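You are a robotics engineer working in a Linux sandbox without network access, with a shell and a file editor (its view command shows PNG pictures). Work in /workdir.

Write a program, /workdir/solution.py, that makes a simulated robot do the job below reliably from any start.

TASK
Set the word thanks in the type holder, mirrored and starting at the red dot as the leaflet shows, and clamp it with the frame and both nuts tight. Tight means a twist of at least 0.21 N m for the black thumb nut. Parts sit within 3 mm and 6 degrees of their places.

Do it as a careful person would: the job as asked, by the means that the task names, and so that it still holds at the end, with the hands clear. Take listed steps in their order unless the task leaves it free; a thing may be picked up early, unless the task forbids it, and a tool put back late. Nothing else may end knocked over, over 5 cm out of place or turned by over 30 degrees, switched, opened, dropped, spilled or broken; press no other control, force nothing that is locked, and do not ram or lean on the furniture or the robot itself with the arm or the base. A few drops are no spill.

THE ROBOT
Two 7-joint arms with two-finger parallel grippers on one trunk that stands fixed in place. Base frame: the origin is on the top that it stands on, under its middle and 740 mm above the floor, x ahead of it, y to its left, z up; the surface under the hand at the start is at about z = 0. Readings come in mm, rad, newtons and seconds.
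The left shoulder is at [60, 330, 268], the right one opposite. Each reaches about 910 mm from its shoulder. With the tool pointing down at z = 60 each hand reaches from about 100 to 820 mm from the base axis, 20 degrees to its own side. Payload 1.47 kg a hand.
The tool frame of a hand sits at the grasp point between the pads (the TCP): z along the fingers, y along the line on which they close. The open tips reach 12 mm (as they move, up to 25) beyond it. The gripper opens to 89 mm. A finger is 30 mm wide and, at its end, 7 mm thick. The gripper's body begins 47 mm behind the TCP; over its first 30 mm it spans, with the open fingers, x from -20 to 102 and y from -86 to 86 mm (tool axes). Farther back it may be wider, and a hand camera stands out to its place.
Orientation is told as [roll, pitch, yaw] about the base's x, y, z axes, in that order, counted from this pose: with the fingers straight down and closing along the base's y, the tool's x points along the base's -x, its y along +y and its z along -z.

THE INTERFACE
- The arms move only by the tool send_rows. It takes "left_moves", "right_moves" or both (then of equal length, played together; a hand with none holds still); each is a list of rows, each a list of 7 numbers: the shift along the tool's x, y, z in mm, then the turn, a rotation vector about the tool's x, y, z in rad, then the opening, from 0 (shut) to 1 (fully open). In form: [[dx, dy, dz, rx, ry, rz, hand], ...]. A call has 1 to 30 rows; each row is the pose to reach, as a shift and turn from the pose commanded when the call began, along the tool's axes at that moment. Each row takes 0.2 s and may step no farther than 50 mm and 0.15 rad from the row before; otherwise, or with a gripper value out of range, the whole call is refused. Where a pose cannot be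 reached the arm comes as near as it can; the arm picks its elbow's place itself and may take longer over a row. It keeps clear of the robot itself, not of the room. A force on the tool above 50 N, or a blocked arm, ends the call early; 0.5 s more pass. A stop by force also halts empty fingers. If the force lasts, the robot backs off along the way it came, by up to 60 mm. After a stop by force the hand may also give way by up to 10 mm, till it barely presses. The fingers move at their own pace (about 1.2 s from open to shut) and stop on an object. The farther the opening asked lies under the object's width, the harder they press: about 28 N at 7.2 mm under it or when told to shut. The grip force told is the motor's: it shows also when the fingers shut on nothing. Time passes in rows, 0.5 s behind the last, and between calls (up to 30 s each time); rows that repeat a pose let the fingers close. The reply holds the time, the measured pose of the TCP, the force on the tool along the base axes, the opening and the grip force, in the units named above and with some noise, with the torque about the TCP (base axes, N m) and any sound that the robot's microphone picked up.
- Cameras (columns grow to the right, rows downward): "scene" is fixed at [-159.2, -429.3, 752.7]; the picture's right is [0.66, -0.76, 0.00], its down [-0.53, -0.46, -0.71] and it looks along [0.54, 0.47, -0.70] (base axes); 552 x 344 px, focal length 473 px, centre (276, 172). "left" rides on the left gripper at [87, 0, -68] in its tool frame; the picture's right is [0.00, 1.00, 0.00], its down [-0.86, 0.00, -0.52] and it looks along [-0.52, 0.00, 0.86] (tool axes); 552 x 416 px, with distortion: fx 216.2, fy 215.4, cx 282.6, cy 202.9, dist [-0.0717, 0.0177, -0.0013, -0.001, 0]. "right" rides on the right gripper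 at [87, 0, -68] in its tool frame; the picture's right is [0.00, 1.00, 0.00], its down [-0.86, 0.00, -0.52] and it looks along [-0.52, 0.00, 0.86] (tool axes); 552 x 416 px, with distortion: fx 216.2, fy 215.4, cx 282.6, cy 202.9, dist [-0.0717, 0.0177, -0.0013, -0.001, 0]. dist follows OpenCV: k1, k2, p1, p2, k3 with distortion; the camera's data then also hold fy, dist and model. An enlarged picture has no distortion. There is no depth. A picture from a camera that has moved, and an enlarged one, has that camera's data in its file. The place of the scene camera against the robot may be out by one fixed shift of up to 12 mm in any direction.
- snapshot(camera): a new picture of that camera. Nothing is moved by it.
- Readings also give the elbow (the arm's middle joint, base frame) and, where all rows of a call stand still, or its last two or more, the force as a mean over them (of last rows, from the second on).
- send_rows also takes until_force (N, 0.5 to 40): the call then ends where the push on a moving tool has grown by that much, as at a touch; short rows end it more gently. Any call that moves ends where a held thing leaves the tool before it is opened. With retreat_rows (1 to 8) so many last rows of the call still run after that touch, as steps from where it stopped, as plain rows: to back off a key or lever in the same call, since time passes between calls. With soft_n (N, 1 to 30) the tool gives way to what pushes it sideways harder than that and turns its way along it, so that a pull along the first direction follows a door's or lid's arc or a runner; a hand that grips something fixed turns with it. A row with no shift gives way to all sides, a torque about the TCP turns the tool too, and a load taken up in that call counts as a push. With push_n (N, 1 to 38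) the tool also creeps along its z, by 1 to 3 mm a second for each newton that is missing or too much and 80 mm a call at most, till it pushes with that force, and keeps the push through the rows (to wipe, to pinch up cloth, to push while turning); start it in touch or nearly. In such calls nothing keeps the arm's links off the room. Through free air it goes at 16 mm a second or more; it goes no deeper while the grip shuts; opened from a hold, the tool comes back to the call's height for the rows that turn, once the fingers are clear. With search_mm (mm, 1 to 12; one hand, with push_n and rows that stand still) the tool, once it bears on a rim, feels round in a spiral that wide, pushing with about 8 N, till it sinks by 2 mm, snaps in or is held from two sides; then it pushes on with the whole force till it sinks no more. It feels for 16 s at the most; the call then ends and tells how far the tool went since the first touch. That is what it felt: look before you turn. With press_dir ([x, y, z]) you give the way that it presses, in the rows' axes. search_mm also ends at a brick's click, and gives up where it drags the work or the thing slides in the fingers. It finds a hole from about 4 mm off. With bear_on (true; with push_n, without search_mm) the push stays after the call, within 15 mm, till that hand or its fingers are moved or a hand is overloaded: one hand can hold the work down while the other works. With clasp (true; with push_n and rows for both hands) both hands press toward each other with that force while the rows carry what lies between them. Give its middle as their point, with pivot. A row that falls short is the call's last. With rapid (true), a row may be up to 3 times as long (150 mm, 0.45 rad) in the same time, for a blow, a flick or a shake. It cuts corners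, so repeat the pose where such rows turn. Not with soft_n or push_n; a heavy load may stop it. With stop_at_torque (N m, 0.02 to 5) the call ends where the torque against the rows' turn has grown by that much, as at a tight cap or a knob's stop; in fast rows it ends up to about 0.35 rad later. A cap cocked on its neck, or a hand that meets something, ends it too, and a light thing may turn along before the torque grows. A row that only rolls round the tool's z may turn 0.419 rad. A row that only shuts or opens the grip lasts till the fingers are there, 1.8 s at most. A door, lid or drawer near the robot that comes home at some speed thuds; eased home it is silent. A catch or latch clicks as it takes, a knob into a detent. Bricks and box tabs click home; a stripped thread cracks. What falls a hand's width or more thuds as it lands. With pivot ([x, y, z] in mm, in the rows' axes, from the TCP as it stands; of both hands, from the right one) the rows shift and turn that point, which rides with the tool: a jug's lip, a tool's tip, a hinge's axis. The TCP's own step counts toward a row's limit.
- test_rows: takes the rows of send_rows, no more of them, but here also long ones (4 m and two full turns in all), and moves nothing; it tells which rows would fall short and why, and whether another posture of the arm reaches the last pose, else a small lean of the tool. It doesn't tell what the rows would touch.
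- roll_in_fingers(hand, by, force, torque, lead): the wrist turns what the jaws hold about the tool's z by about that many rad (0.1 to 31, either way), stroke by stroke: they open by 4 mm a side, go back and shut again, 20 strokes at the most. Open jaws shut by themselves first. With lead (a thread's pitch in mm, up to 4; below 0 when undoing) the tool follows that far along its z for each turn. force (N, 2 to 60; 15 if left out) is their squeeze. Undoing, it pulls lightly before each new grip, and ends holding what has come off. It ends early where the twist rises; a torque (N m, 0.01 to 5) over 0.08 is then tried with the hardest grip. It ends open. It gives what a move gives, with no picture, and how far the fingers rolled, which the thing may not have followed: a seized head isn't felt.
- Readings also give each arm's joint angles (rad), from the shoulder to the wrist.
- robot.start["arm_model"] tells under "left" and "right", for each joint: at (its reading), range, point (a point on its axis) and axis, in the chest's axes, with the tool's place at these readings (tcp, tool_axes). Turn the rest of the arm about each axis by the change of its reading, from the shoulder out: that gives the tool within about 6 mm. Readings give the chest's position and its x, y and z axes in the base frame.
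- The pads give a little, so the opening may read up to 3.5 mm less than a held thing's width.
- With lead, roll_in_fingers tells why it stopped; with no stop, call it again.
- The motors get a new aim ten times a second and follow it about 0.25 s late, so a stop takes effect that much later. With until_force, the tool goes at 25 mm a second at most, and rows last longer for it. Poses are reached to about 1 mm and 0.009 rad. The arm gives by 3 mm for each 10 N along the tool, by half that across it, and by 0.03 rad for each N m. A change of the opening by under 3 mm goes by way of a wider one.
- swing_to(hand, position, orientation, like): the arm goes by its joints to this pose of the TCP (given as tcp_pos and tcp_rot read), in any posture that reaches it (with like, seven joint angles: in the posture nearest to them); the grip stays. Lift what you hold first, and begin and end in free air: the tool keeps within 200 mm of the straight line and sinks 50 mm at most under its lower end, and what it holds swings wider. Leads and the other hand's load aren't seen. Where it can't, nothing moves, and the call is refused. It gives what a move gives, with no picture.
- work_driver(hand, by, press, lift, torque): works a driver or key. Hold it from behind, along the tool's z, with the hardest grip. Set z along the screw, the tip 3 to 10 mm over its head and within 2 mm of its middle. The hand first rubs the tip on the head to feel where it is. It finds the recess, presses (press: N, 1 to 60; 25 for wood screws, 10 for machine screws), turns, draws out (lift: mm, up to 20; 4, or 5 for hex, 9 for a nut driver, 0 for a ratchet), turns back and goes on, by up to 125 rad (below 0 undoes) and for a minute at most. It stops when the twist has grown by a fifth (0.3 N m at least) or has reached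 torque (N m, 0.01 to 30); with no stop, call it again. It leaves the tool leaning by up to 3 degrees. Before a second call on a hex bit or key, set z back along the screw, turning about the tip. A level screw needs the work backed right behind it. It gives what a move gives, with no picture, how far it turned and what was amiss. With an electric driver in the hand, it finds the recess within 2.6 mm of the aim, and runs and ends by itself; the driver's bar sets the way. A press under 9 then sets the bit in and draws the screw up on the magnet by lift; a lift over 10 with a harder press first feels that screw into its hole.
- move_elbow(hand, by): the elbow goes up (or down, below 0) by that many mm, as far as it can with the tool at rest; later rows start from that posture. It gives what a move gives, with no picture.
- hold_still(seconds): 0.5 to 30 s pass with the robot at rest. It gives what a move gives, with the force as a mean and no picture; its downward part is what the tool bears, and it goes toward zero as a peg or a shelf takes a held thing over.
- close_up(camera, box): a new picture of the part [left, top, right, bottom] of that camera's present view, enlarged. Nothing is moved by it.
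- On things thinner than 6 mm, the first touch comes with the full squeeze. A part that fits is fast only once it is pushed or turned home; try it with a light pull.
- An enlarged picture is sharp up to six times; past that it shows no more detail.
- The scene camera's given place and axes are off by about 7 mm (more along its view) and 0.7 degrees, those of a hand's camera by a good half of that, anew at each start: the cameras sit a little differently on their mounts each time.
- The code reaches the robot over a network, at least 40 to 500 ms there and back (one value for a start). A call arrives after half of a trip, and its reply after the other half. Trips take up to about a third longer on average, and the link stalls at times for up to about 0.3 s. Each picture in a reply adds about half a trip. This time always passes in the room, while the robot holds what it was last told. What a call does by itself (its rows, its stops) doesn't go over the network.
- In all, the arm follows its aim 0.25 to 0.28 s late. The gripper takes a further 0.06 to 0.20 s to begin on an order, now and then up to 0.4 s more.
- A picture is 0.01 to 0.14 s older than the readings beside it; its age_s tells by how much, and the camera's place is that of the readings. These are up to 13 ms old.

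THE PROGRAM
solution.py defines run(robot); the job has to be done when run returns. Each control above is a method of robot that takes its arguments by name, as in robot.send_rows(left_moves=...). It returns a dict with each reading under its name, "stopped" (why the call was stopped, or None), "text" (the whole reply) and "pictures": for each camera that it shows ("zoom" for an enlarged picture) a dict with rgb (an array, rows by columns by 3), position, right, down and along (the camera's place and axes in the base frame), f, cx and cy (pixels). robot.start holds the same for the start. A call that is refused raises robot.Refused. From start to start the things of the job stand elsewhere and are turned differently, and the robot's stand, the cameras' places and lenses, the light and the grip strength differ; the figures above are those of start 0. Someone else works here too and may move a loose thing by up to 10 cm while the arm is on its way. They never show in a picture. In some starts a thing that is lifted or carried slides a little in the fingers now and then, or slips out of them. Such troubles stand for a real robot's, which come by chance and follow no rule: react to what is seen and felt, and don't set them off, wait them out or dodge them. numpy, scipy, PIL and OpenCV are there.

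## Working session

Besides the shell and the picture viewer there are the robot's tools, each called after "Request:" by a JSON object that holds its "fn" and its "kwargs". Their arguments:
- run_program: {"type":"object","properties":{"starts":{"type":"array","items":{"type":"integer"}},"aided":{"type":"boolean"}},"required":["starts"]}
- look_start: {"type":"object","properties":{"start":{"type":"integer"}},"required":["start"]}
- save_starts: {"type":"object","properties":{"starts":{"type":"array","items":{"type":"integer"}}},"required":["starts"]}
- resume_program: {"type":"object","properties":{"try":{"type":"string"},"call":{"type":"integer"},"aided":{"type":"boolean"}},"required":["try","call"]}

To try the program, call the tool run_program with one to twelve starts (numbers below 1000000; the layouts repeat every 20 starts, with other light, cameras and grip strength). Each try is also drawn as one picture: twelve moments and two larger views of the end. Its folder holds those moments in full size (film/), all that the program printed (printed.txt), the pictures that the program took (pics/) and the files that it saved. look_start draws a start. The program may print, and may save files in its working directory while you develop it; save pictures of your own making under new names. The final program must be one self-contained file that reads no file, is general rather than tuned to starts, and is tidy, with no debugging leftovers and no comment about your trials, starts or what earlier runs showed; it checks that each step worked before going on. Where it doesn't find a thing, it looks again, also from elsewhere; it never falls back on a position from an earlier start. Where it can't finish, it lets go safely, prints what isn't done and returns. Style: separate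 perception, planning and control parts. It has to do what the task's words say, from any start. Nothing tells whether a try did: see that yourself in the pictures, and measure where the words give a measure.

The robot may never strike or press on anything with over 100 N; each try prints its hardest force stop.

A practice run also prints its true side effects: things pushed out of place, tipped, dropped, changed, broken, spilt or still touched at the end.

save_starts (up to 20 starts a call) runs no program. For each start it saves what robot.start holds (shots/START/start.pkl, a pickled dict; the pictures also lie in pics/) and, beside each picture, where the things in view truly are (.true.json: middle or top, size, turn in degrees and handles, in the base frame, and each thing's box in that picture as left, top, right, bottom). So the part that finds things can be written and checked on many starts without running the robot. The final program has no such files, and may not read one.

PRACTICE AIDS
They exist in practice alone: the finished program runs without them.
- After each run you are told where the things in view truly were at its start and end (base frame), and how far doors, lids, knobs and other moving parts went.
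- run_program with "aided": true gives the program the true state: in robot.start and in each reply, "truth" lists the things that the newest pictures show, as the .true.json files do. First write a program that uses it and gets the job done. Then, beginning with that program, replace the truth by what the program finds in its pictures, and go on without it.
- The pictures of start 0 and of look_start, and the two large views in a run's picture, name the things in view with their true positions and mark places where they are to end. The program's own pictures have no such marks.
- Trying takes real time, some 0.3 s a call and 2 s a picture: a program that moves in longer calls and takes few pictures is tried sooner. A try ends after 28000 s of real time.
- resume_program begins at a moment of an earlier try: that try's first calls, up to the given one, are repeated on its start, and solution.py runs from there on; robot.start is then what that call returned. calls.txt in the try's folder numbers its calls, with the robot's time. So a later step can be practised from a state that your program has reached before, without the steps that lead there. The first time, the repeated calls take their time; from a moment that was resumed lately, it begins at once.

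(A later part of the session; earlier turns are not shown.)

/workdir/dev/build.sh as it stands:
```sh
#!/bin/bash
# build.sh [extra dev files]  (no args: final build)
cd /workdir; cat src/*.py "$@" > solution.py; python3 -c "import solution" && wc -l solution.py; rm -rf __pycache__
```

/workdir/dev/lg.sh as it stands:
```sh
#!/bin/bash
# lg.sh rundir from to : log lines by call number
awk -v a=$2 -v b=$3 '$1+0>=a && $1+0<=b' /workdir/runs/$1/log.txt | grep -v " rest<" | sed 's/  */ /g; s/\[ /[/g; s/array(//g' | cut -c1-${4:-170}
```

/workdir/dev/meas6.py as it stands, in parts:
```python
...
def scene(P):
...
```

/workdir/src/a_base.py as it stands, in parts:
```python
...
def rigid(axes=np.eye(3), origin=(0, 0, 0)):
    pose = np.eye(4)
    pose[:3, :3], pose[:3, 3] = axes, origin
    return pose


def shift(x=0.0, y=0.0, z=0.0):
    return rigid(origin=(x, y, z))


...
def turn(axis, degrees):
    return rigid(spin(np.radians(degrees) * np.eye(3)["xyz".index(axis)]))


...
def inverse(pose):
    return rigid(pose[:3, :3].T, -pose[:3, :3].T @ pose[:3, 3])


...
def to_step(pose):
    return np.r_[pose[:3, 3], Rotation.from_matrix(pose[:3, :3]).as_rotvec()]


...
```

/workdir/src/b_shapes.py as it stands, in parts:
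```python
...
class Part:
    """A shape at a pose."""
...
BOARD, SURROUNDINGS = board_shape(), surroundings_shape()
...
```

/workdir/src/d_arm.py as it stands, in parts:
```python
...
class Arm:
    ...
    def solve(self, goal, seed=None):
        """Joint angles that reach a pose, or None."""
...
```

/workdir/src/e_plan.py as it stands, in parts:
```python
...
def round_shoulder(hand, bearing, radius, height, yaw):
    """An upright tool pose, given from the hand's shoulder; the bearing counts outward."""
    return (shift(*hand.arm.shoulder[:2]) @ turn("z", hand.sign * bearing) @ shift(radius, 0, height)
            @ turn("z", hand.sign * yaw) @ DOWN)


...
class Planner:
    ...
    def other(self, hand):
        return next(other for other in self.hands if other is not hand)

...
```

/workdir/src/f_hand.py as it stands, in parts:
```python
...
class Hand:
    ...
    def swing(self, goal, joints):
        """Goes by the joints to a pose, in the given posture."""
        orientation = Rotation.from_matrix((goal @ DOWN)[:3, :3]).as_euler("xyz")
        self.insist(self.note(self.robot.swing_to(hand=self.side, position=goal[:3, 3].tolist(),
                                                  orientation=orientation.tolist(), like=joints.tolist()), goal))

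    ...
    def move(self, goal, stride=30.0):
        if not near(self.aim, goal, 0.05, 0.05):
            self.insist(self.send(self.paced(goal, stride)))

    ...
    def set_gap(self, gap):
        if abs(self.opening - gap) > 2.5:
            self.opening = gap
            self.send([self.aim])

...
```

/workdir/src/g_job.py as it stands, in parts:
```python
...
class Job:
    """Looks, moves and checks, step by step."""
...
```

View /workdir/runs/021_start27/film.png

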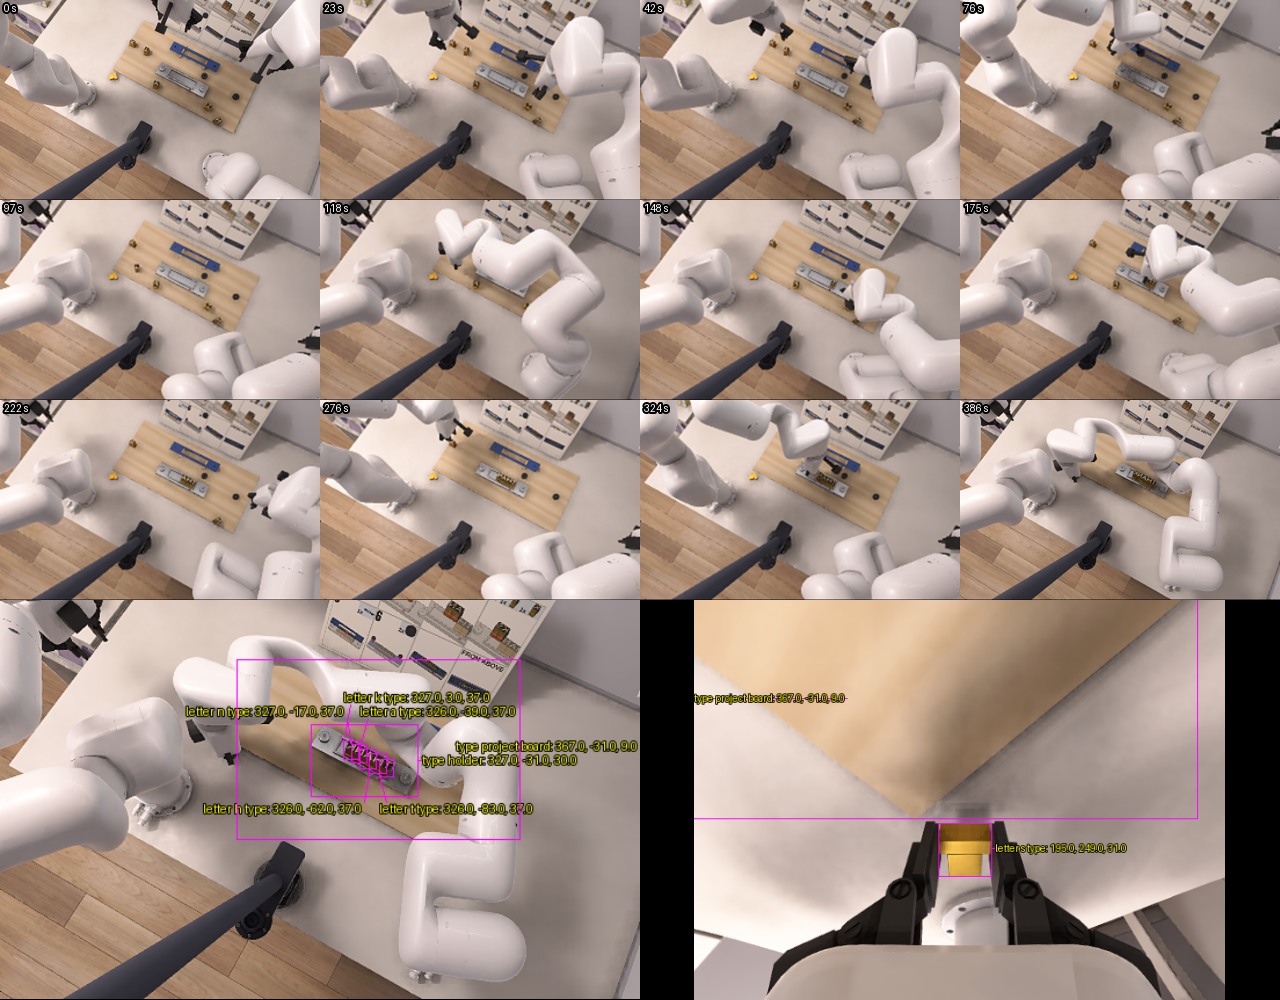

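```bash
cd /workdir
cat > dev/x_probe.py <<'E'


def run(robot):
    import pickle
    job=Job(robot);rng=np.random.default_rng(int(abs(robot.start['left_tcp_pos'][0])*10));out=[]
    for hand in sorted(job.hands, key=lambda hand: hand.sign * hand.aim[1, 3]):
        hand.move(rigid(hand.aim[:3, :3], (280, hand.sign * 170, 300)))
    job.scene.board=Part(BOARD,shift(370,-10))
    def go(h,p):h.swing(p,h.arm.solve(p))
    for h in job.hands:h.set_gap(34)
    for h in job.hands:
        o=job.planner.other(h)
        go(h,round_shoulder(h,-20,260,220,180))
        for bearing in (45,15):
            go(o,round_shoulder(o,bearing,245,220,180))
            for yaw in (90,180,270):
                go(h,round_shoulder(h,-52,400,150,yaw))
                for k in range(75):
                    kind=('other','other','other','trunk','own')[k%5]
                    c={'other':o.arm.shoulder[:2],'trunk':np.zeros(2),'own':h.arm.shoulder[:2]}[kind]
                    z=rng.uniform(40,150);t=rng.choice([0,rng.uniform(0,50)]);a=rng.uniform(0,360)
                    b=np.radians({'other':h.sign*rng.uniform(0,75),'trunk':rng.uniform(-50,50),'own':-h.sign*rng.uniform(-20,80)}[kind]);d=np.array([np.cos(b),np.sin(b)])
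                    R=(turn('z',a)@turn('y',t)@turn('z',-a+rng.uniform(-45,45))@h.aim)[:3,:3]
                    p1=rigid(R,(*(c+d*310),z));p2=rigid(R,(*(c+d*60),z))
                    rows=[[*to_step(inverse(h.aim)@p).tolist(),34/89] for p in(p1,p2)]
                    try:txt=robot.test_rows(**{h.side+'_moves':rows})['text']
                    except robot.Refused as e:txt='REFUSED '+str(e)
                    out.append(dict(side=h.side,kind=kind,q0=h.joints,qo=o.joints,p0=h.aim,p1=p1,p2=p2,text=txt))
    pickle.dump((out,{k:v for k,v in robot.start.items()}),open('probe.pkl','wb'))
E
dev/build.sh dev/x_probe.py; grep -l "head pan" runs/02*/log.txt; dev/lg.sh 021_start26 112 131 200 | grep -v "move<trim"; dev/lg.sh 021_start35 524 550 250 | grep -v "move<trim"
```

```text
1810 solution.py
runs/021_start25/log.txt
114 158 set_gap<pick r [424. 197.8 39.2] F [0.5 0.1 1.1] Tz -0.02 gap 22.0 27.7 
115 159 move<pick r [423.8 198. 69.3] F [0. 0. -2.4] Tz -0.01 gap 22.0 27.6 
116 165 move<travel r [423.7 197.9 109.1] F [-0.1 -0.1 -1.9] Tz 0.0 gap 22.0 27.7 
117 168 travel<set_down r [277.8 -228.8 220.2] F [-0.2 -0.2 -1.9] Tz 0.0 gap 22.0 28.0 [0. 2.7 -0. ] 
118 171 travel<set_down r [337.4 -159.1 162.9] F [-0.7 -0.2 -2. ] Tz -0.04 gap 22.0 27.7 [0.1 2.6 0.9] the right wrist leant on something, up to 49 N | hardest press of base, trunk or arm so far: 37 N
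118 SETBACK the right hand's move ended early (stopped (right hand): the arm was blocked; the commanded pose is now the measured one)
121 176 travel<set_down r [403.4 -236.3 110.2] F [0.1 0.5 -1.1] Tz 0.04 gap 22.0 27.9 [-0. 2.8 0.7] hardest press of base, trunk or arm so far: 37 N | stops so far: 1
122 177 move<travel r [403.2 -235.1 100.8] F [-0.2 0. -2.1] Tz 0.0 gap 22.0 27.8 hardest press of base, trunk or arm so far: 37 N | stops so far: 1
124 SEE measure_load letter H 0.50 [23.7 -8.5 40.2 0. 56.8 -0. ] tilt 56.8 cpu 0.1 ('err', [6.7, -4.8, -0.3]))
125 180 move<set_down r [402.2 -236.3 75.8] F [-0.1 0.3 -1.3] Tz 0.01 gap 22.0 28.0 hardest press of base, trunk or arm so far: 37 N | stops so far: 1
126 182 feel<set_down r [403.6 -236. 54.8] F [0.5 -0.4 -1.5] Tz 0.0 gap 22.0 28.3 hardest press of base, trunk or arm so far: 37 N | stops so far: 1
127 183 feel<set_down r [403.2 -235.9 51.2] F [0.1 0.3 0.2] Tz 0.01 gap 22.0 28.4 hardest press of base, trunk or arm so far: 37 N | stops so far: 1 | stopped in row 6 (right hand): touch
128 TRUTH letter h type [413. -219. 25.] yaw 59.0 tilt 0
128 185 set_gap<release r [403.2 -235.9 51.1] F [0.3 -0.5 -0.2] Tz 0.0 gap 33.7 0.1 hardest press of base, trunk or arm so far: 37 N | stops so far: 1
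129 186 move<release r [375. -283.4 92.8] F [0.8 -0.7 0.6] Tz 0.04 gap 33.7 0.0 hardest press of base, trunk or arm so far: 37 N | stops so far: 1
131 SEE inspect letter H 0.59 [411.9 -221.9 8.2 0. 0. 128.7] tilt 0.0 cpu 0.3 ('err', [-1.1, -2.9, 0.2]))
525 SEE inspect nut 0.87 [373.2 -265.6 6.4 27.6 -2.1 9.9] tilt 27.7 cpu 0.1 ('err', [0.3, 1.1, 1.6]))
526 888 move<reach_in r [369.5 -272.6 63.1] F [0. 0.4 -1. ] Tz -0.05 gap 35.4 0.0 
530 SEE sees nut 0.75 moved [0. -1.6 -1.9]
531 893 feel<reach_in r [373.5 -278.7 34.7] F [-0.7 -0.7 0.5] Tz -0.02 gap 35.4 0.0 
533 895 set_gap<pick r [373.3 -278.7 34.7] F [-0.7 0.3 -0.6] Tz 0.02 gap 27.2 21.4 
534 897 move<pick r [373.6 -278.4 65.2] F [-0.3 -0.7 0.1] Tz -0.02 gap 27.2 20.9 
535 900 move<travel r [372.4 -278. 149.7] F [0.6 0.5 0.6] Tz -0.02 gap 27.2 21.2 
536 903 travel<set_down r [391.2 -98.7 200.2] F [-0.1 0.3 0.2] Tz -0.01 gap 27.2 21.2 [0. 1.8 0.4] 
537 905 move<travel r [391. -98.3 88.5] F [-0.1 0.1 0.4] Tz 0.0 gap 27.2 21.3 
539 SEE measure_load nut 0.73 [14.5 0. 29.2 -57.7 -0.1 -170.5] tilt 37.4 cpu 0.0 ('err', [-3.3, -0.4, 0.1]))
540 908 move<set_down r [394.7 -98. 65.8] F [-1.4 0.3 1.9] Tz 0.11 gap 27.2 20.5 
541 TRUTH leaflet [593. 79. 133.] yaw -87.0 tilt 0
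541 910 feel<set_down r [394.6 -98.9 52.4] F [0.1 0. -0.6] Tz 0.0 gap 27.2 21.3 stopped in row 6 (right hand): touch
542 TRUTH black thumb nut [391. -98. 15.] yaw -44.0 tilt 0
542 911 set_gap<release r [394.3 -98.1 52.4] F [0.4 0.2 -1.1] Tz 0.0 gap 39.2 0.1 
543 TRUTH leaflet [582. 83. 134.] yaw -84.0 tilt 0
543 913 move<release r [425.6 -96.5 101.2] F [-2. -0.2 4.5] Tz 0.02 gap 39.2 0.0 stops so far: 1, the hardest at 50 N | stopped in row 5 (right hand): the force on the tool passed its limit at 50 N (the readings are from after the stop)
543 SETBACK the right hand's move ended early (stopped in row 5 (right hand): the force on the tool passed its limit at 50 N (the readings are from after the stop); the commanded pose is now the measured one)
546 918 move<travel r [425.2 -97.1 107.9] F [0.6 0.1 -1. ] Tz 0.02 gap 39.2 0.0 stops so far: 1, the hardest at 50 N
547 920 travel<survey r [300.4 -169.9 300.6] F [0.3 0.5 0.1] Tz 0.03 gap 39.2 0.0 [0. 2.5 0.7] stops so far: 1, the hardest at 50 N
548 922 set_gap<survey r [300.4 -169.9 300.5] F [-0.5 0.1 -0.5] Tz -0.03 gap 88.8 0.1 stops so far: 1, the hardest at 50 N
549 926 travel<survey l [279.7 259.9 310. ] F [0.5 -0.3 0.2] Tz -0.01 gap 55.3 0.1 [0. 2.6 0.4] stops so far: 1, the hardest at 50 N
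550 928 travel<survey l [299.9 169.2 299.8] F [-0.2 -0.5 0.1] Tz 0.03 gap 55.3 0.0 [0. 2.5 0.7] stops so far: 1, the hardest at 50 N
```

Request:
{"fn": "run_program", "kwargs": {"starts": [0,25,1], "aided": true}}

```text
start 0: the program ran to its end; ended at 489 s after 922 calls; force stops 0; side effects: none; picture: runs/022_start0/film.png
truly, at the start (base frame, mm): type holder middle [322.0, 4.0, 30.0], turned -88.0 degrees; letter t type middle [357.0, 155.0, 25.0], turned 7.0 degrees; letter h type middle [266.0, -173.0, 25.0], turned 129.0 degrees; letter a type middle [288.0, 214.0, 25.0], turned 137.0 degrees; letter n type middle [331.0, -203.0, 25.0], turned 18.0 degrees; letter k type middle [422.0, 245.0, 25.0], turned -11.0 degrees; letter s type middle [221.0, 236.0, 25.0], turned -110.0 degrees; blue clamp frame middle [447.0, 8.0, 21.0], turned -88.0 degrees; black thumb nut middle [398.0, -148.0, 15.0], turned 16.0 degrees; black thumb nut middle [408.0, -269.0, 15.0], turned -13.0 degrees; type project board middle [362.0, 5.0, 9.0], turned -88.0 degrees; leaflet middle [639.0, -3.0, 133.0], turned -90.0 degrees
truly, at the end (base frame, mm): type holder middle [322.0, 4.0, 30.0], turned -88.0 degrees; letter t type middle [357.0, 155.0, 25.0], turned 7.0 degrees; letter h type middle [266.0, -173.0, 25.0], turned 129.0 degrees; letter a type middle [288.0, 214.0, 25.0], turned 137.0 degrees; letter n type middle [331.0, -203.0, 25.0], turned 18.0 degrees; letter k type middle [422.0, 245.0, 25.0], turned -11.0 degrees; letter s type middle [221.0, 236.0, 25.0], turned -110.0 degrees; blue clamp frame middle [447.0, 8.0, 21.0], turned -88.0 degrees; black thumb nut middle [398.0, -148.0, 15.0], turned 16.0 degrees; black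 thumb nut middle [408.0, -269.0, 15.0], turned -13.0 degrees; type project board middle [362.0, 5.0, 9.0], turned -88.0 degrees; leaflet middle [639.0, -3.0, 133.0], turned -90.0 degrees

start 25: the program ran to its end; ended at 96 s after 922 calls; force stops 0; side effects: none; picture: runs/022_start25/film.png
truly, at the start (base frame, mm): type holder middle [209.0, -113.0, 28.0], turned -120.0 degrees; letter t type middle [385.0, 96.0, 25.0], turned 144.0 degrees; letter h type middle [339.0, -250.0, 25.0], turned -156.0 degrees; letter a type middle [294.0, 117.0, 25.0], turned -36.0 degrees; letter n type middle [251.0, -304.0, 25.0], turned 60.0 degrees; letter k type middle [360.0, 158.0, 25.0], turned 47.0 degrees; letter s type middle [414.0, 246.0, 17.0], turned -91.0 degrees; blue clamp frame middle [455.0, -110.0, 21.0], turned -90.0 degrees; black thumb nut middle [390.0, -255.0, 15.0], turned 106.0 degrees; black thumb nut middle [365.0, -347.0, 15.0], turned 81.0 degrees; type project board middle [370.0, -110.0, 9.0], turned -90.0 degrees; leaflet middle [635.0, -125.0, 133.0], turned -91.0 degrees
truly, at the end (base frame, mm): type holder middle [209.0, -113.0, 28.0], turned -120.0 degrees; letter t type middle [385.0, 96.0, 25.0], turned 144.0 degrees; letter h type middle [339.0, -250.0, 25.0], turned -156.0 degrees; letter a type middle [294.0, 117.0, 25.0], turned -36.0 degrees; letter n type middle [251.0, -304.0, 25.0], turned 60.0 degrees; letter k type middle [360.0, 158.0, 25.0], turned 47.0 degrees; letter s type middle [414.0, 246.0, 17.0], turned -91.0 degrees; blue clamp frame middle [455.0, -110.0, 21.0], turned -90.0 degrees; black thumb nut middle [390.0, -255.0, 15.0], turned 106.0 degrees; black thumb nut middle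 [365.0, -347.0, 15.0], turned 81.0 degrees; type project board middle [370.0, -110.0, 9.0], turned -90.0 degrees; leaflet middle [635.0, -125.0, 133.0], turned -91.0 degrees

start 1: the program ran to its end; ended at 126 s after 922 calls; force stops 0; side effects: none; picture: runs/022_start1/film.png
truly, at the start (base frame, mm): type holder middle [286.0, -45.0, 30.0], turned 88.0 degrees; letter t type middle [419.0, 144.0, 25.0], turned -55.0 degrees; letter h type middle [327.0, -211.0, 25.0], turned 117.0 degrees; letter a type middle [282.0, 119.0, 25.0], turned 19.0 degrees; letter n type middle [228.0, -243.0, 25.0], turned 13.0 degrees; letter k type middle [381.0, 363.0, 17.0], turned -121.0 degrees; letter s type middle [231.0, 275.0, 25.0], turned 152.0 degrees; blue clamp frame middle [455.0, -10.0, 21.0], turned -90.0 degrees; black thumb nut middle [379.0, -88.0, 15.0], turned 99.0 degrees; black thumb nut middle [412.0, -230.0, 15.0], turned 166.0 degrees; type project board middle [370.0, -10.0, 9.0], turned -90.0 degrees; leaflet middle [638.0, 77.0, 133.0], turned -92.0 degrees
truly, at the end (base frame, mm): type holder middle [286.0, -45.0, 30.0], turned 88.0 degrees; letter t type middle [419.0, 144.0, 25.0], turned -55.0 degrees; letter h type middle [327.0, -211.0, 25.0], turned 117.0 degrees; letter a type middle [282.0, 119.0, 25.0], turned 19.0 degrees; letter n type middle [228.0, -243.0, 25.0], turned 13.0 degrees; letter k type middle [381.0, 363.0, 17.0], turned -121.0 degrees; letter s type middle [231.0, 275.0, 25.0], turned 152.0 degrees; blue clamp frame middle [455.0, -10.0, 21.0], turned -90.0 degrees; black thumb nut middle [379.0, -88.0, 15.0], turned 99.0 degrees; black thumb nut middle [412.0, -230.0, 15.0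], turned 166.0 degrees; type project board middle [370.0, -10.0, 9.0], turned -90.0 degrees; leaflet middle [638.0, 77.0, 133.0], turned -92.0 degrees
```

```bash
cd /workdir && wc -l src/*.py && ls dev runs | head -150
```

```text
  106 src/a_base.py
  326 src/b_shapes.py
  442 src/c_see.py
   69 src/d_arm.py
  294 src/e_plan.py
  132 src/f_hand.py
  412 src/g_job.py
 1781 total
dev:
P1.pkl
P2.pkl
P5.pkl
P6.pkl
all.sh
base0.py
build.sh
cal0.py
cal1.py
cal2.py
crop.py
ed.py
he.pkl
layouts.pkl
lg.sh
lib.py
m.png
m2.png
meas.py
meas1.py
meas2.py
meas3.py
meas4.py
meas5.py
meas6.py
mk_layouts.py
mont.py
scenes0.png
scenes1.png
scenes2.png
scenes3.png
seen.py
show.py
sim.py
sum.py
survey.py
t.py
t_cal.py
t_frame.py
t_grip.py
t_hold.py
t_id.py
t_res.py
t_route.py
t_survey.py
x_collect.py
x_collect2.py
x_probe.py
x_up.py
z_debug.py
z_exp.py

runs:
002_start1
003_start0
004_start0
004_start2
005_start0
006_start0
007_start0
007_start6
008_start14
009_start0
009_start12
009_start16
009_start18
009_start19
009_start2
009_start3
009_start5
009_start6
009_start7
010_start18
011_start0
012_start0
013_start0
014_start0
015_start0
016_start0
017_start0
018_start0
018_start1
018_start4
018_start8
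019_start8
020_start12
020_start14
020_start17
020_start18
020_start19
020_start2
020_start3
020_start5
020_start6
020_start7
020_start8
020_start9
021_start23
021_start25
021_start26
021_start27
021_start30
021_start32
021_start33
021_start34
021_start35
021_start36
021_start38
021_start39
022_start0
022_start1
022_start25
```

```bash
cd /workdir && cat src/a_base.py src/b_shapes.py
```

```text
"""Sets the word THANKS in a type holder and clamps it with the frame and two thumb nuts.

Perception fits edge models of the parts to enlarged pictures of the hand cameras.
Planning picks views, grips and paths that the arms reach and that touch nothing else.
Control moves the hands by sight and touch and checks each step before the next one.
Lengths are in mm, forces in N; poses are 4 x 4 matrices in the base frame.
"""
import copy
import heapq
import itertools
from collections import Counter
from contextlib import suppress
from dataclasses import dataclass
from functools import cached_property, lru_cache, partial
from operator import itemgetter

import cv2
import numpy as np
from scipy.spatial.transform import Rotation


class Setback(Exception):
    """A step did not work; it may be tried again after a new look."""


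# ======================================================================================
# Rigid motions
# ======================================================================================

def rigid(axes=np.eye(3), origin=(0, 0, 0)):
    pose = np.eye(4)
    pose[:3, :3], pose[:3, 3] = axes, origin
    return pose


def shift(x=0.0, y=0.0, z=0.0):
    return rigid(origin=(x, y, z))


def spin(vector):
    """The rotation matrix of a rotation vector."""
    return cv2.Rodrigues(np.asarray(vector, float))[0]


def turn(axis, degrees):
    return rigid(spin(np.radians(degrees) * np.eye(3)["xyz".index(axis)]))


def yaws(step, span=360):
    return [turn("z", yaw) for yaw in np.arange(0, span, step)]


def inverse(pose):
    return rigid(pose[:3, :3].T, -pose[:3, :3].T @ pose[:3, 3])


def moved(pose, points):
    return np.asarray(points, float) @ pose[:3, :3].T + pose[:3, 3]


def from_step(step):
    """The pose of six numbers: a shift and a rotation vector."""
    return rigid(spin(step[3:]), step[:3])


def to_step(pose):
    return np.r_[pose[:3, 3], Rotation.from_matrix(pose[:3, :3]).as_rotvec()]


def between(first, second, share):
    return first @ from_step(share * to_step(inverse(first) @ second))


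def length(vectors):
    return np.linalg.norm(vectors, axis=-1)


def unit(vectors):
    return vectors / (length(vectors)[..., None] + 1e-12)


def angle(first, second):
    return np.degrees(np.arccos(np.clip(np.dot(first, second), -1, 1)))


def apart(first, second):
    """The distance (mm) and the angle (degrees) between two poses."""
    step = to_step(inverse(first) @ second)
    return length(step[:3]), np.degrees(length(step[3:]))


def near(first, second, distance, degrees):
    return bool(np.all(np.array(apart(first, second)) < (distance, degrees)))


UP = np.array([0.0, 0.0, 1.0])
DOWN = turn("y", 180)  # the tool's axes at orientation zero


def tilt(pose):
    return angle(pose[:3, 2], UP)


def heading(pose):
    """The turn about the vertical that a nearly level pose has."""
    return turn("z", np.degrees(np.arctan2(pose[1, 0], pose[0, 0])))


# ======================================================================================
# The shapes of the parts and of the hand
# ======================================================================================

class Solid:
    """A convex prism over a counter-clockwise polygon."""

    def __init__(self, polygon, bottom, top):
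        sides = unit(np.roll(polygon, -1, 0) - polygon)[:, ::-1] * (1, -1)
        self.normals = np.r_[at_height(sides, 0), [UP, -UP]]
        self.offsets = np.r_[(sides * polygon).sum(1), top, -bottom]
        self.corners = np.r_[at_height(polygon, bottom), at_height(polygon, top)]

    def placed(self, pose):
        solid = copy.copy(self)
        solid.normals, solid.corners = self.normals @ pose[:3, :3].T, moved(pose, self.corners)
        solid.offsets = self.offsets + solid.normals @ pose[:3, 3]
        return solid

    def distance(self, points):
        return (points @ self.normals.T - self.offsets).max(-1)

    def hides(self, points, eye, margin):
        """Which of the points cannot be seen from the eye."""
        rates = (eye - points) @ self.normals.T
        crossings = (self.offsets + margin - points @ self.normals.T) / np.where(rates == 0, 1e-9, rates)
        enters = np.where(rates < 0, crossings, 0).max(1).clip(0)
        return enters < np.where(rates >= 0, crossings, 1).min(1).clip(max=1)

    def cloud(self):
        """Points on the solid's skin."""
        spacing = np.clip(np.ptp(self.corners, axis=0).max() / 8, 4, 12)
        spans = zip(self.corners.min(0), self.corners.max(0))
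        points = grid(*(np.linspace(a, b, int((b - a) / spacing) + 2) for a, b in spans))
        return np.r_[self.corners, points[abs(self.distance(points) + 1) < 1.01]]


def grid(*axes):
    return np.stack(np.meshgrid(*axes, indexing="ij"), -1).reshape(-1, len(axes)).astype(float)


def at_height(points, z):
    return np.c_[points, np.full(len(points), float(z))]


def rectangle(half_x, half_y, x=0.0, y=0.0):
    return np.array([(-1, -1), (1, -1), (1, 1), (-1, 1)]) * (half_x, half_y) + (x, y)


def ring(radius, sides, x=0.0, y=0.0):
    angles = (np.arange(sides) + 0.5) * 2 * np.pi / sides
    return np.c_[x + radius * np.cos(angles), y + radius * np.sin(angles)]


def edge(start, end, spacing, outward=UP, rounding=0.0, crease=1.0):
    """Samples of an edge: place, direction, outward diagonal, radius of its rounding and
    its weight where it shows as a crease rather than as an outline."""
    start, end = np.array(start, float), np.array(end, float)
    count = max(1, round(length(end - start) / spacing))
    places = start + (np.arange(count)[:, None] + 0.8) / (count + 0.6) * (end - start)
    return np.c_[places, np.tile(np.r_[unit(end - start), outward, rounding, crease], (count, 1))]


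def rim(polygon, z, spacings, rounding=0.0, crease=1.0, facing=1):
    """The edges round a level face; a clockwise polygon is a hole."""
    corners = at_height(polygon, z)
    return np.vstack([edge(a, b, spacing, unit(np.cross(unit(b - a), UP) + facing * UP), rounding, crease)
                      for a, b, spacing in zip(corners, np.roll(corners, -1, 0), np.resize(spacings, len(corners)))])


def uprights(polygon, bottom, top, spacing, rounding=0.0, crease=0.3):
    outward = unit(unit(polygon - np.roll(polygon, 1, 0)) + unit(polygon - np.roll(polygon, -1, 0)))
    return np.vstack([edge((*corner, bottom), (*corner, top), spacing, (*out, 0), rounding, crease)
                      for corner, out in zip(polygon, outward)])


class Shape:
    """A part in its own frame: solids, edges to fit, dabs of colour (name, places, normal)
    and the number of turns about z in which it looks the same."""

    def __init__(self, name, solids, edges=(), dabs=(), symmetry=1):
        self.name, self.solids, self.dabs, self.symmetry = name, solids, dabs, symmetry
        self.edges = np.vstack([np.zeros((0, 11)), *edges])
        corners = np.vstack([solid.corners for solid in solids] or [self.edges[:, :3]])
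        self.corners = grid(*zip(corners.min(0), corners.max(0)))
        self.middle = self.corners.mean(0)
        self.radius = length(self.corners[0] - self.middle)

    @cached_property
    def cloud(self):
        return np.vstack([solid.cloud() for solid in self.solids])


@dataclass(eq=False)
class Part:
    """A shape at a pose."""

    shape: Shape
    pose: np.ndarray

    @property
    def middle(self):
        return moved(self.pose, self.shape.middle)

    @property
    def corners(self):
        return moved(self.pose, self.shape.corners)

    def distance(self, points):
        local = moved(inverse(self.pose), points)
        return np.min([solid.distance(local) for solid in self.shape.solids], 0)

    def hides(self, points, eye, margin):
        back = inverse(self.pose)
        points, eye = moved(back, points), moved(back, eye)
        return np.any([solid.hides(points, eye, margin) for solid in self.shape.solids], 0)

    def carried(self, motion):
        return Part(self.shape, motion @ self.pose)

    def twins(self):
        """The same part in each of its equivalent poses."""
        return [Part(self.shape, self.pose @ yaw) for yaw in yaws(360 / self.shape.symmetry)]


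def most_like(pose, parts):
    """The part that is turned the least from a pose."""
    return min(parts, key=lambda part: apart(part.pose, pose)[1])


def clearance(body, obstacles):
    """The least distance of a body from the table and the obstacles, up to 30 mm."""
    points = moved(body.pose, body.shape.cloud)
    least = min(30.0, points[:, 2].min())
    for obstacle in obstacles:
        close = points[length(points - obstacle.middle) < obstacle.shape.radius + 30]
        least = obstacle.distance(close).min(initial=least)
    return least


def joined(name, parts):
    """One shape made of several parts."""
    edges = []
    for part in parts:
        places, along, outward, rest = np.split(part.shape.edges, (3, 6, 9), 1)
        edges.append(np.c_[moved(part.pose, places), along @ part.pose[:3, :3].T, outward @ part.pose[:3, :3].T, rest])
    return Shape(name, [solid.placed(part.pose) for part in parts for solid in part.shape.solids], edges)


# A type: x across the letter, y toward the letter's top, z from its foot to its face.
WORD = "THANKS"
TYPE_WIDTH = dict(T=18.0, H=24.0, A=22.5, N=21.0, K=19.5, S=16.5)
TYPE_DEPTH, TYPE_HEIGHT, LETTER_HEIGHT = 22.0, 34.0, 35.2
FOOT_DEPTH, FOOT_HEIGHT = 32.0, 12.0
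STROKE_RADIUS = 1.39
S_BOW = [(-4.1, 5.9), (-2.3, 7.3), (0, 7.75), (2.4, 7.25), (4.1, 5.8), (4.7, 3.8), (3.95, 1.8), (2, 0.45)]
STROKES = dict(
    T=[[(-6.5, 7.7), (6.5, 7.7)], [(0, 7.7), (0, -7.7)]],
    H=[[(-8.5, -7.7), (-8.5, 7.7)], [(8.5, -7.7), (8.5, 7.7)], [(-8.5, 0), (8.5, 0)]],
    A=[[(-7.7, -7.7), (0, 7.7), (7.7, -7.7)], [(-5, -2.4), (5, -2.4)]],
    N=[[(-7, 7.7), (-7, -7.7), (7, 7.7), (7, -7.7)]],
    K=[[(6.25, 7.7), (6.25, -7.7)], [(6.25, -1.4), (-6.25, 7.7)], [(1.9, 1.8), (-6.25, -7.7)]],
    S=[S_BOW + [(-x, -y) for x, y in S_BOW[::-1]]])


def type_shape(letter):
    half = TYPE_WIDTH[letter] / 2
    body, foot = rectangle(half, TYPE_DEPTH / 2), rectangle(half, FOOT_DEPTH / 2)
    strokes = [at_height(np.array(pair), LETTER_HEIGHT)
               for line in STROKES[letter] for pair in zip(line, line[1:])]

    def off_strokes(points):
        return np.min([length((points - a - np.outer(((points - a) @ (b - a) / length(b - a) ** 2)
                                                     .clip(0, 1), b - a))[:, :2]) for a, b in strokes], 0)

    outline = np.vstack([edge(a + side, b + side, 1.2) for a, b in strokes
                         for side in np.outer((-1, 1), np.cross(unit(b - a), UP)) * STROKE_RADIUS])
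    face = grid(np.arange(1.2 - half, half - 1, 1.2), np.arange(-9.6, 10, 1.2), [LETTER_HEIGHT])
    dabs = [("cream", face[off_strokes(face) < 0.8], UP),
            ("black", face[off_strokes(face) > 2.4][::2] - (0, 0, 0.6), UP),
            ("brass", grid((-6, -2, 2, 6), np.arange(-14, 15, 4), [0]), -UP)]
    for side in (-1, 1):
        dabs += [("brass", grid([side * half], (-8, -3, 3, 8), np.arange(3, 32, 4)), (side, 0, 0)),
                 ("brass", grid((-6, -2, 2, 6), [side * TYPE_DEPTH / 2], (16, 21, 26, 31)), (0, side, 0))]
    edges = [outline[off_strokes(outline[:, :3]) > STROKE_RADIUS - 0.1],
             rim(body, TYPE_HEIGHT, 2, 0.5), uprights(body, FOOT_HEIGHT, TYPE_HEIGHT, 2, 0.5),
             rim(foot, FOOT_HEIGHT, 2, 0.5, 0.3), uprights(foot, 0, FOOT_HEIGHT, 2, 0.5),
             rim(foot, 0, 2, 0.5, 0.3, facing=-1)]
    return Shape(f"letter {letter}", [Solid(body, 0, TYPE_HEIGHT), Solid(foot, 0, FOOT_HEIGHT)], edges, dabs,
                 symmetry=2 if letter in "HNS" else 1)


# The holder: x toward the end with the red dot, y toward the letters' tops, z from its underside.
PLATE_TOP, WALL_TOP, BOSS_TOP, STUD_TOP, STUD_X = 12.0, 20.0, 24.0, 43.0, 100.0
RED_DOT = np.array([52.3, -26.0, 12.3])
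POCKET_LENGTH = 123.1


def holder_shape():
    edges = [rim(rectangle(119.5, 29.5), PLATE_TOP, 4), rim(rectangle(67.2, 21.2), WALL_TOP, 4),
             rim(rectangle(63.3, 18), WALL_TOP, 2.5), rim(rectangle(POCKET_LENGTH / 2, 16.25)[::-1], WALL_TOP - 1.75, 3, crease=0.3)]
    solids = [Solid(rectangle(120, 30), 0, PLATE_TOP)]
    for side in (-1, 1):
        x = side * STUD_X
        edges += [rim(ring(11.65, 36, x), BOSS_TOP, 3), rim(ring(2, 24, x), STUD_TOP, 3)]
        solids += [Solid(ring(12, 12, x), 0, BOSS_TOP), Solid(ring(3.2, 8, x), 0, STUD_TOP),
                   Solid(rectangle(67.5, 1.6, y=side * 19.9), 0, WALL_TOP),
                   Solid(rectangle(1.95, 21.5, x=side * 65.55), 0, WALL_TOP)]
    return Shape("holder", solids, edges, [("steel", grid(np.arange(-80, 81, 10), (-26, 26), [PLATE_TOP]), UP)])


FRAME_WIDTH, FRAME_HEIGHT = 44.0, 5.0


def frame_shape():
    outer, window = rectangle(118, FRAME_WIDTH / 2), rectangle(62.8, 12)[::-1]
    edges, solids = [], []
    for polygon in (outer, window, ring(3.7, 60, -STUD_X)[::-1], ring(3.7, 60, STUD_X)[::-1]):
        edges += [rim(polygon, FRAME_HEIGHT, (4, 0.6), 0.4, 0.3), rim(polygon, 0, (4, 0.6), 0.4, 0.2, facing=-1)]
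    for side in (-1, 1):
        solids += [Solid(rectangle(118, 5, y=side * 17), 0, FRAME_HEIGHT),
                   Solid(rectangle(27.6, 22, x=side * 90.4), 0, FRAME_HEIGHT)]
    ends = np.outer((-1, 1), (64.8, 94.3, 105.7, 116)).ravel()
    dabs = [("blue", grid(np.arange(-110, 111, 20), (-17, 17), [FRAME_HEIGHT]), UP),
            ("blue", grid(ends, (-1.5, -0.5, 0.5, 1.5), [FRAME_HEIGHT]), UP)]
    return Shape("frame", solids, edges, dabs, symmetry=2)


NUT_FLATS, NUT_HEIGHT = 27.1, 14.0
THREAD_LENGTH, THREAD_PITCH = 6.0, 1.0  # above its thread a nut slides freely on the stud


def nut_shape():
    outer = ring(NUT_FLATS / 2 / np.cos(np.pi / 12), 12)
    edges = [rim(outer, NUT_HEIGHT, 1.5, 0.8, 0.4), uprights(outer, 4, NUT_HEIGHT - 1, 1.5, crease=0),
             rim(ring(3.3, 12)[::-1], NUT_HEIGHT - 0.3, 2, crease=0.7), rim(outer, 3, 2, 0.8, 0.4, facing=-1)]
    dabs = [("black", at_height(ring(9, 12), z), normal) for z, normal in ((0, -UP), (NUT_HEIGHT, UP))]
    dabs += [("black", np.array([(*corner, 7.0)]), unit(np.r_[corner, 0])) for corner in outer]
    return Shape("nut", [Solid(outer, 0, NUT_HEIGHT)], edges, dabs, symmetry=12)


BOARD_HALF, BOARD_TOP, RAIL_TOP = np.array([145.0, 300.0]), 8.0, 18.0


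def board_shape():
    outline = rectangle(*BOARD_HALF)
    return Shape("board", [Solid(outline, 0, BOARD_TOP)], [rim(outline, BOARD_TOP, 8)])


def surroundings_shape():
    """Round the board: the frame's rails, the leaflet, two walls and the wall shelves."""
    leaflet = Solid(rectangle(60, 270, x=60), -50, 290).placed(shift(x=165) @ turn("y", 18))
    solids = [leaflet, Solid(rectangle(50, 900, x=410), 0, 900), Solid(rectangle(900, 50, y=-670), 0, 900)]
    for side in (-1, 1):
        solids += [Solid(rectangle(37, 6, 85, side * 60), 0, RAIL_TOP),
                   Solid(rectangle(140, 200, 240, side * 525), 310, 520)]
    return Shape("surroundings", solids)


TYPES = {letter: type_shape(letter) for letter in WORD}
HOLDER, FRAME, NUT = holder_shape(), frame_shape(), nut_shape()
BOARD, SURROUNDINGS = board_shape(), surroundings_shape()

# Where the parts belong, in the holder's frame.
ROW_LENGTH = sum(TYPE_WIDTH.values())
LETTER_SEATS = [Part(TYPES[letter], shift(ROW_LENGTH / 2 - end + TYPE_WIDTH[letter] / 2, 0, PLATE_TOP))
                for letter, end in zip(WORD, np.cumsum([TYPE_WIDTH[letter] for letter in WORD]))]
FRAME_SEAT = Part(FRAME, shift(z=BOSS_TOP))
NUT_SEATS = [Part(NUT, shift(side * STUD_X, 0, BOSS_TOP + FRAME_HEIGHT)) for side in (1, -1)]
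SEATS = [*LETTER_SEATS, FRAME_SEAT, *NUT_SEATS]

FULL_GAP, FINGER_HALF = 89.0, 16.0
FINGER_GAPS = (0, 22, 44.7, 66.6, 88.8)


def tip_reach(gap):
    """How far the finger tips stand beyond the TCP."""
    return float(np.interp(gap, FINGER_GAPS, (24.02, 24.85, 23.19, 19.12, 11.86)))


def finger_outline(gap):
    """The edges of the fingers that the hand's own camera sees against the background."""
    pad, tip = gap / 2 + np.interp(gap, FINGER_GAPS, (-0.92, 0.24, 0.53, 0.71, 0.81)), tip_reach(gap)
    lines = [((14.93, 2.7, 1.27), (14.93, 6.3, 1.27), 0.4), ((14.93, 6.97, 2.3), (14.93, 6.97, 13), 1),
             ((-11, 0, 0), (11, 0, 0), 1.5), ((-15.99, 0, 6), (-15.99, 0, 35), 1.5)]
    if gap < 30:
        lines += [((6.65, 10, 10.32), (6.65, 13, 10.32), 0.4), ((6.65, 14.09, 11.3), (6.65, 14.09, 25), 1.2)]
    return Shape("fingers", [], [edge(*[(x, side * (pad + out), tip - back) for x, out, back in ends], spacing)
                                 for *ends, spacing in lines for side in (-1, 1)])


@lru_cache(maxsize=None)
def gripper_shape(gap):
    """The fingers, their links and the gripper's body, in the tool's frame."""
    tip = tip_reach(gap)
    blocks = [(FINGER_HALF, 0, 7.5, 0, 44), (8, 7, 15, 10, 44), (15, 5, 23, 32, 58), (15, 1, 32, 52, 70),
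              (15, -5, 42, 62, 100)]
    solids = [Solid(rectangle(half, (far - near) / 2, y=side * (gap + near + far) / 2), tip - top, tip - end)
              for half, near, far, end, top in blocks for side in (-1, 1)]
    solids += [Solid(rectangle(20, 45), -77, -47), Solid(ring(1, 8) * (45, 60), -160, -77)]
    return Shape("gripper", solids)


@lru_cache(maxsize=None)
def hand_shape(gap):
    """The gripper with its camera and the wrist."""
    solids = [Solid(rectangle(36, 23, x=78), -105, -72), Solid(rectangle(3, 23, x=103), -72, -55),
              Solid(ring(48, 8), -310, -160)]
    return Shape("hand", gripper_shape(gap).solids + solids)


def rod(start, end, radius):
    """A part that encloses a link of an arm."""
    along = unit(end - start)
    axes = spin(unit(np.cross(UP, along)) * np.radians(angle(UP, along)))
    return Part(Shape("link", [Solid(ring(radius, 12), -radius, length(end - start) + radius)]), rigid(axes, start))


def stand_shape(shoulders):
    """The trunk and the arms' columns."""
    solids = [Solid(ring(58, 12), 0, 100), Solid(rectangle(45, 22, x=45), 95, 122), Solid(ring(25, 8), 0, 900)]
    for x, y, z in shoulders:
        solids += [Solid(ring(67, 16, x, y), 0, 14), Solid(ring(56, 12, x, y), 0, z + 50)]
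    return Shape("stand", solids)
```

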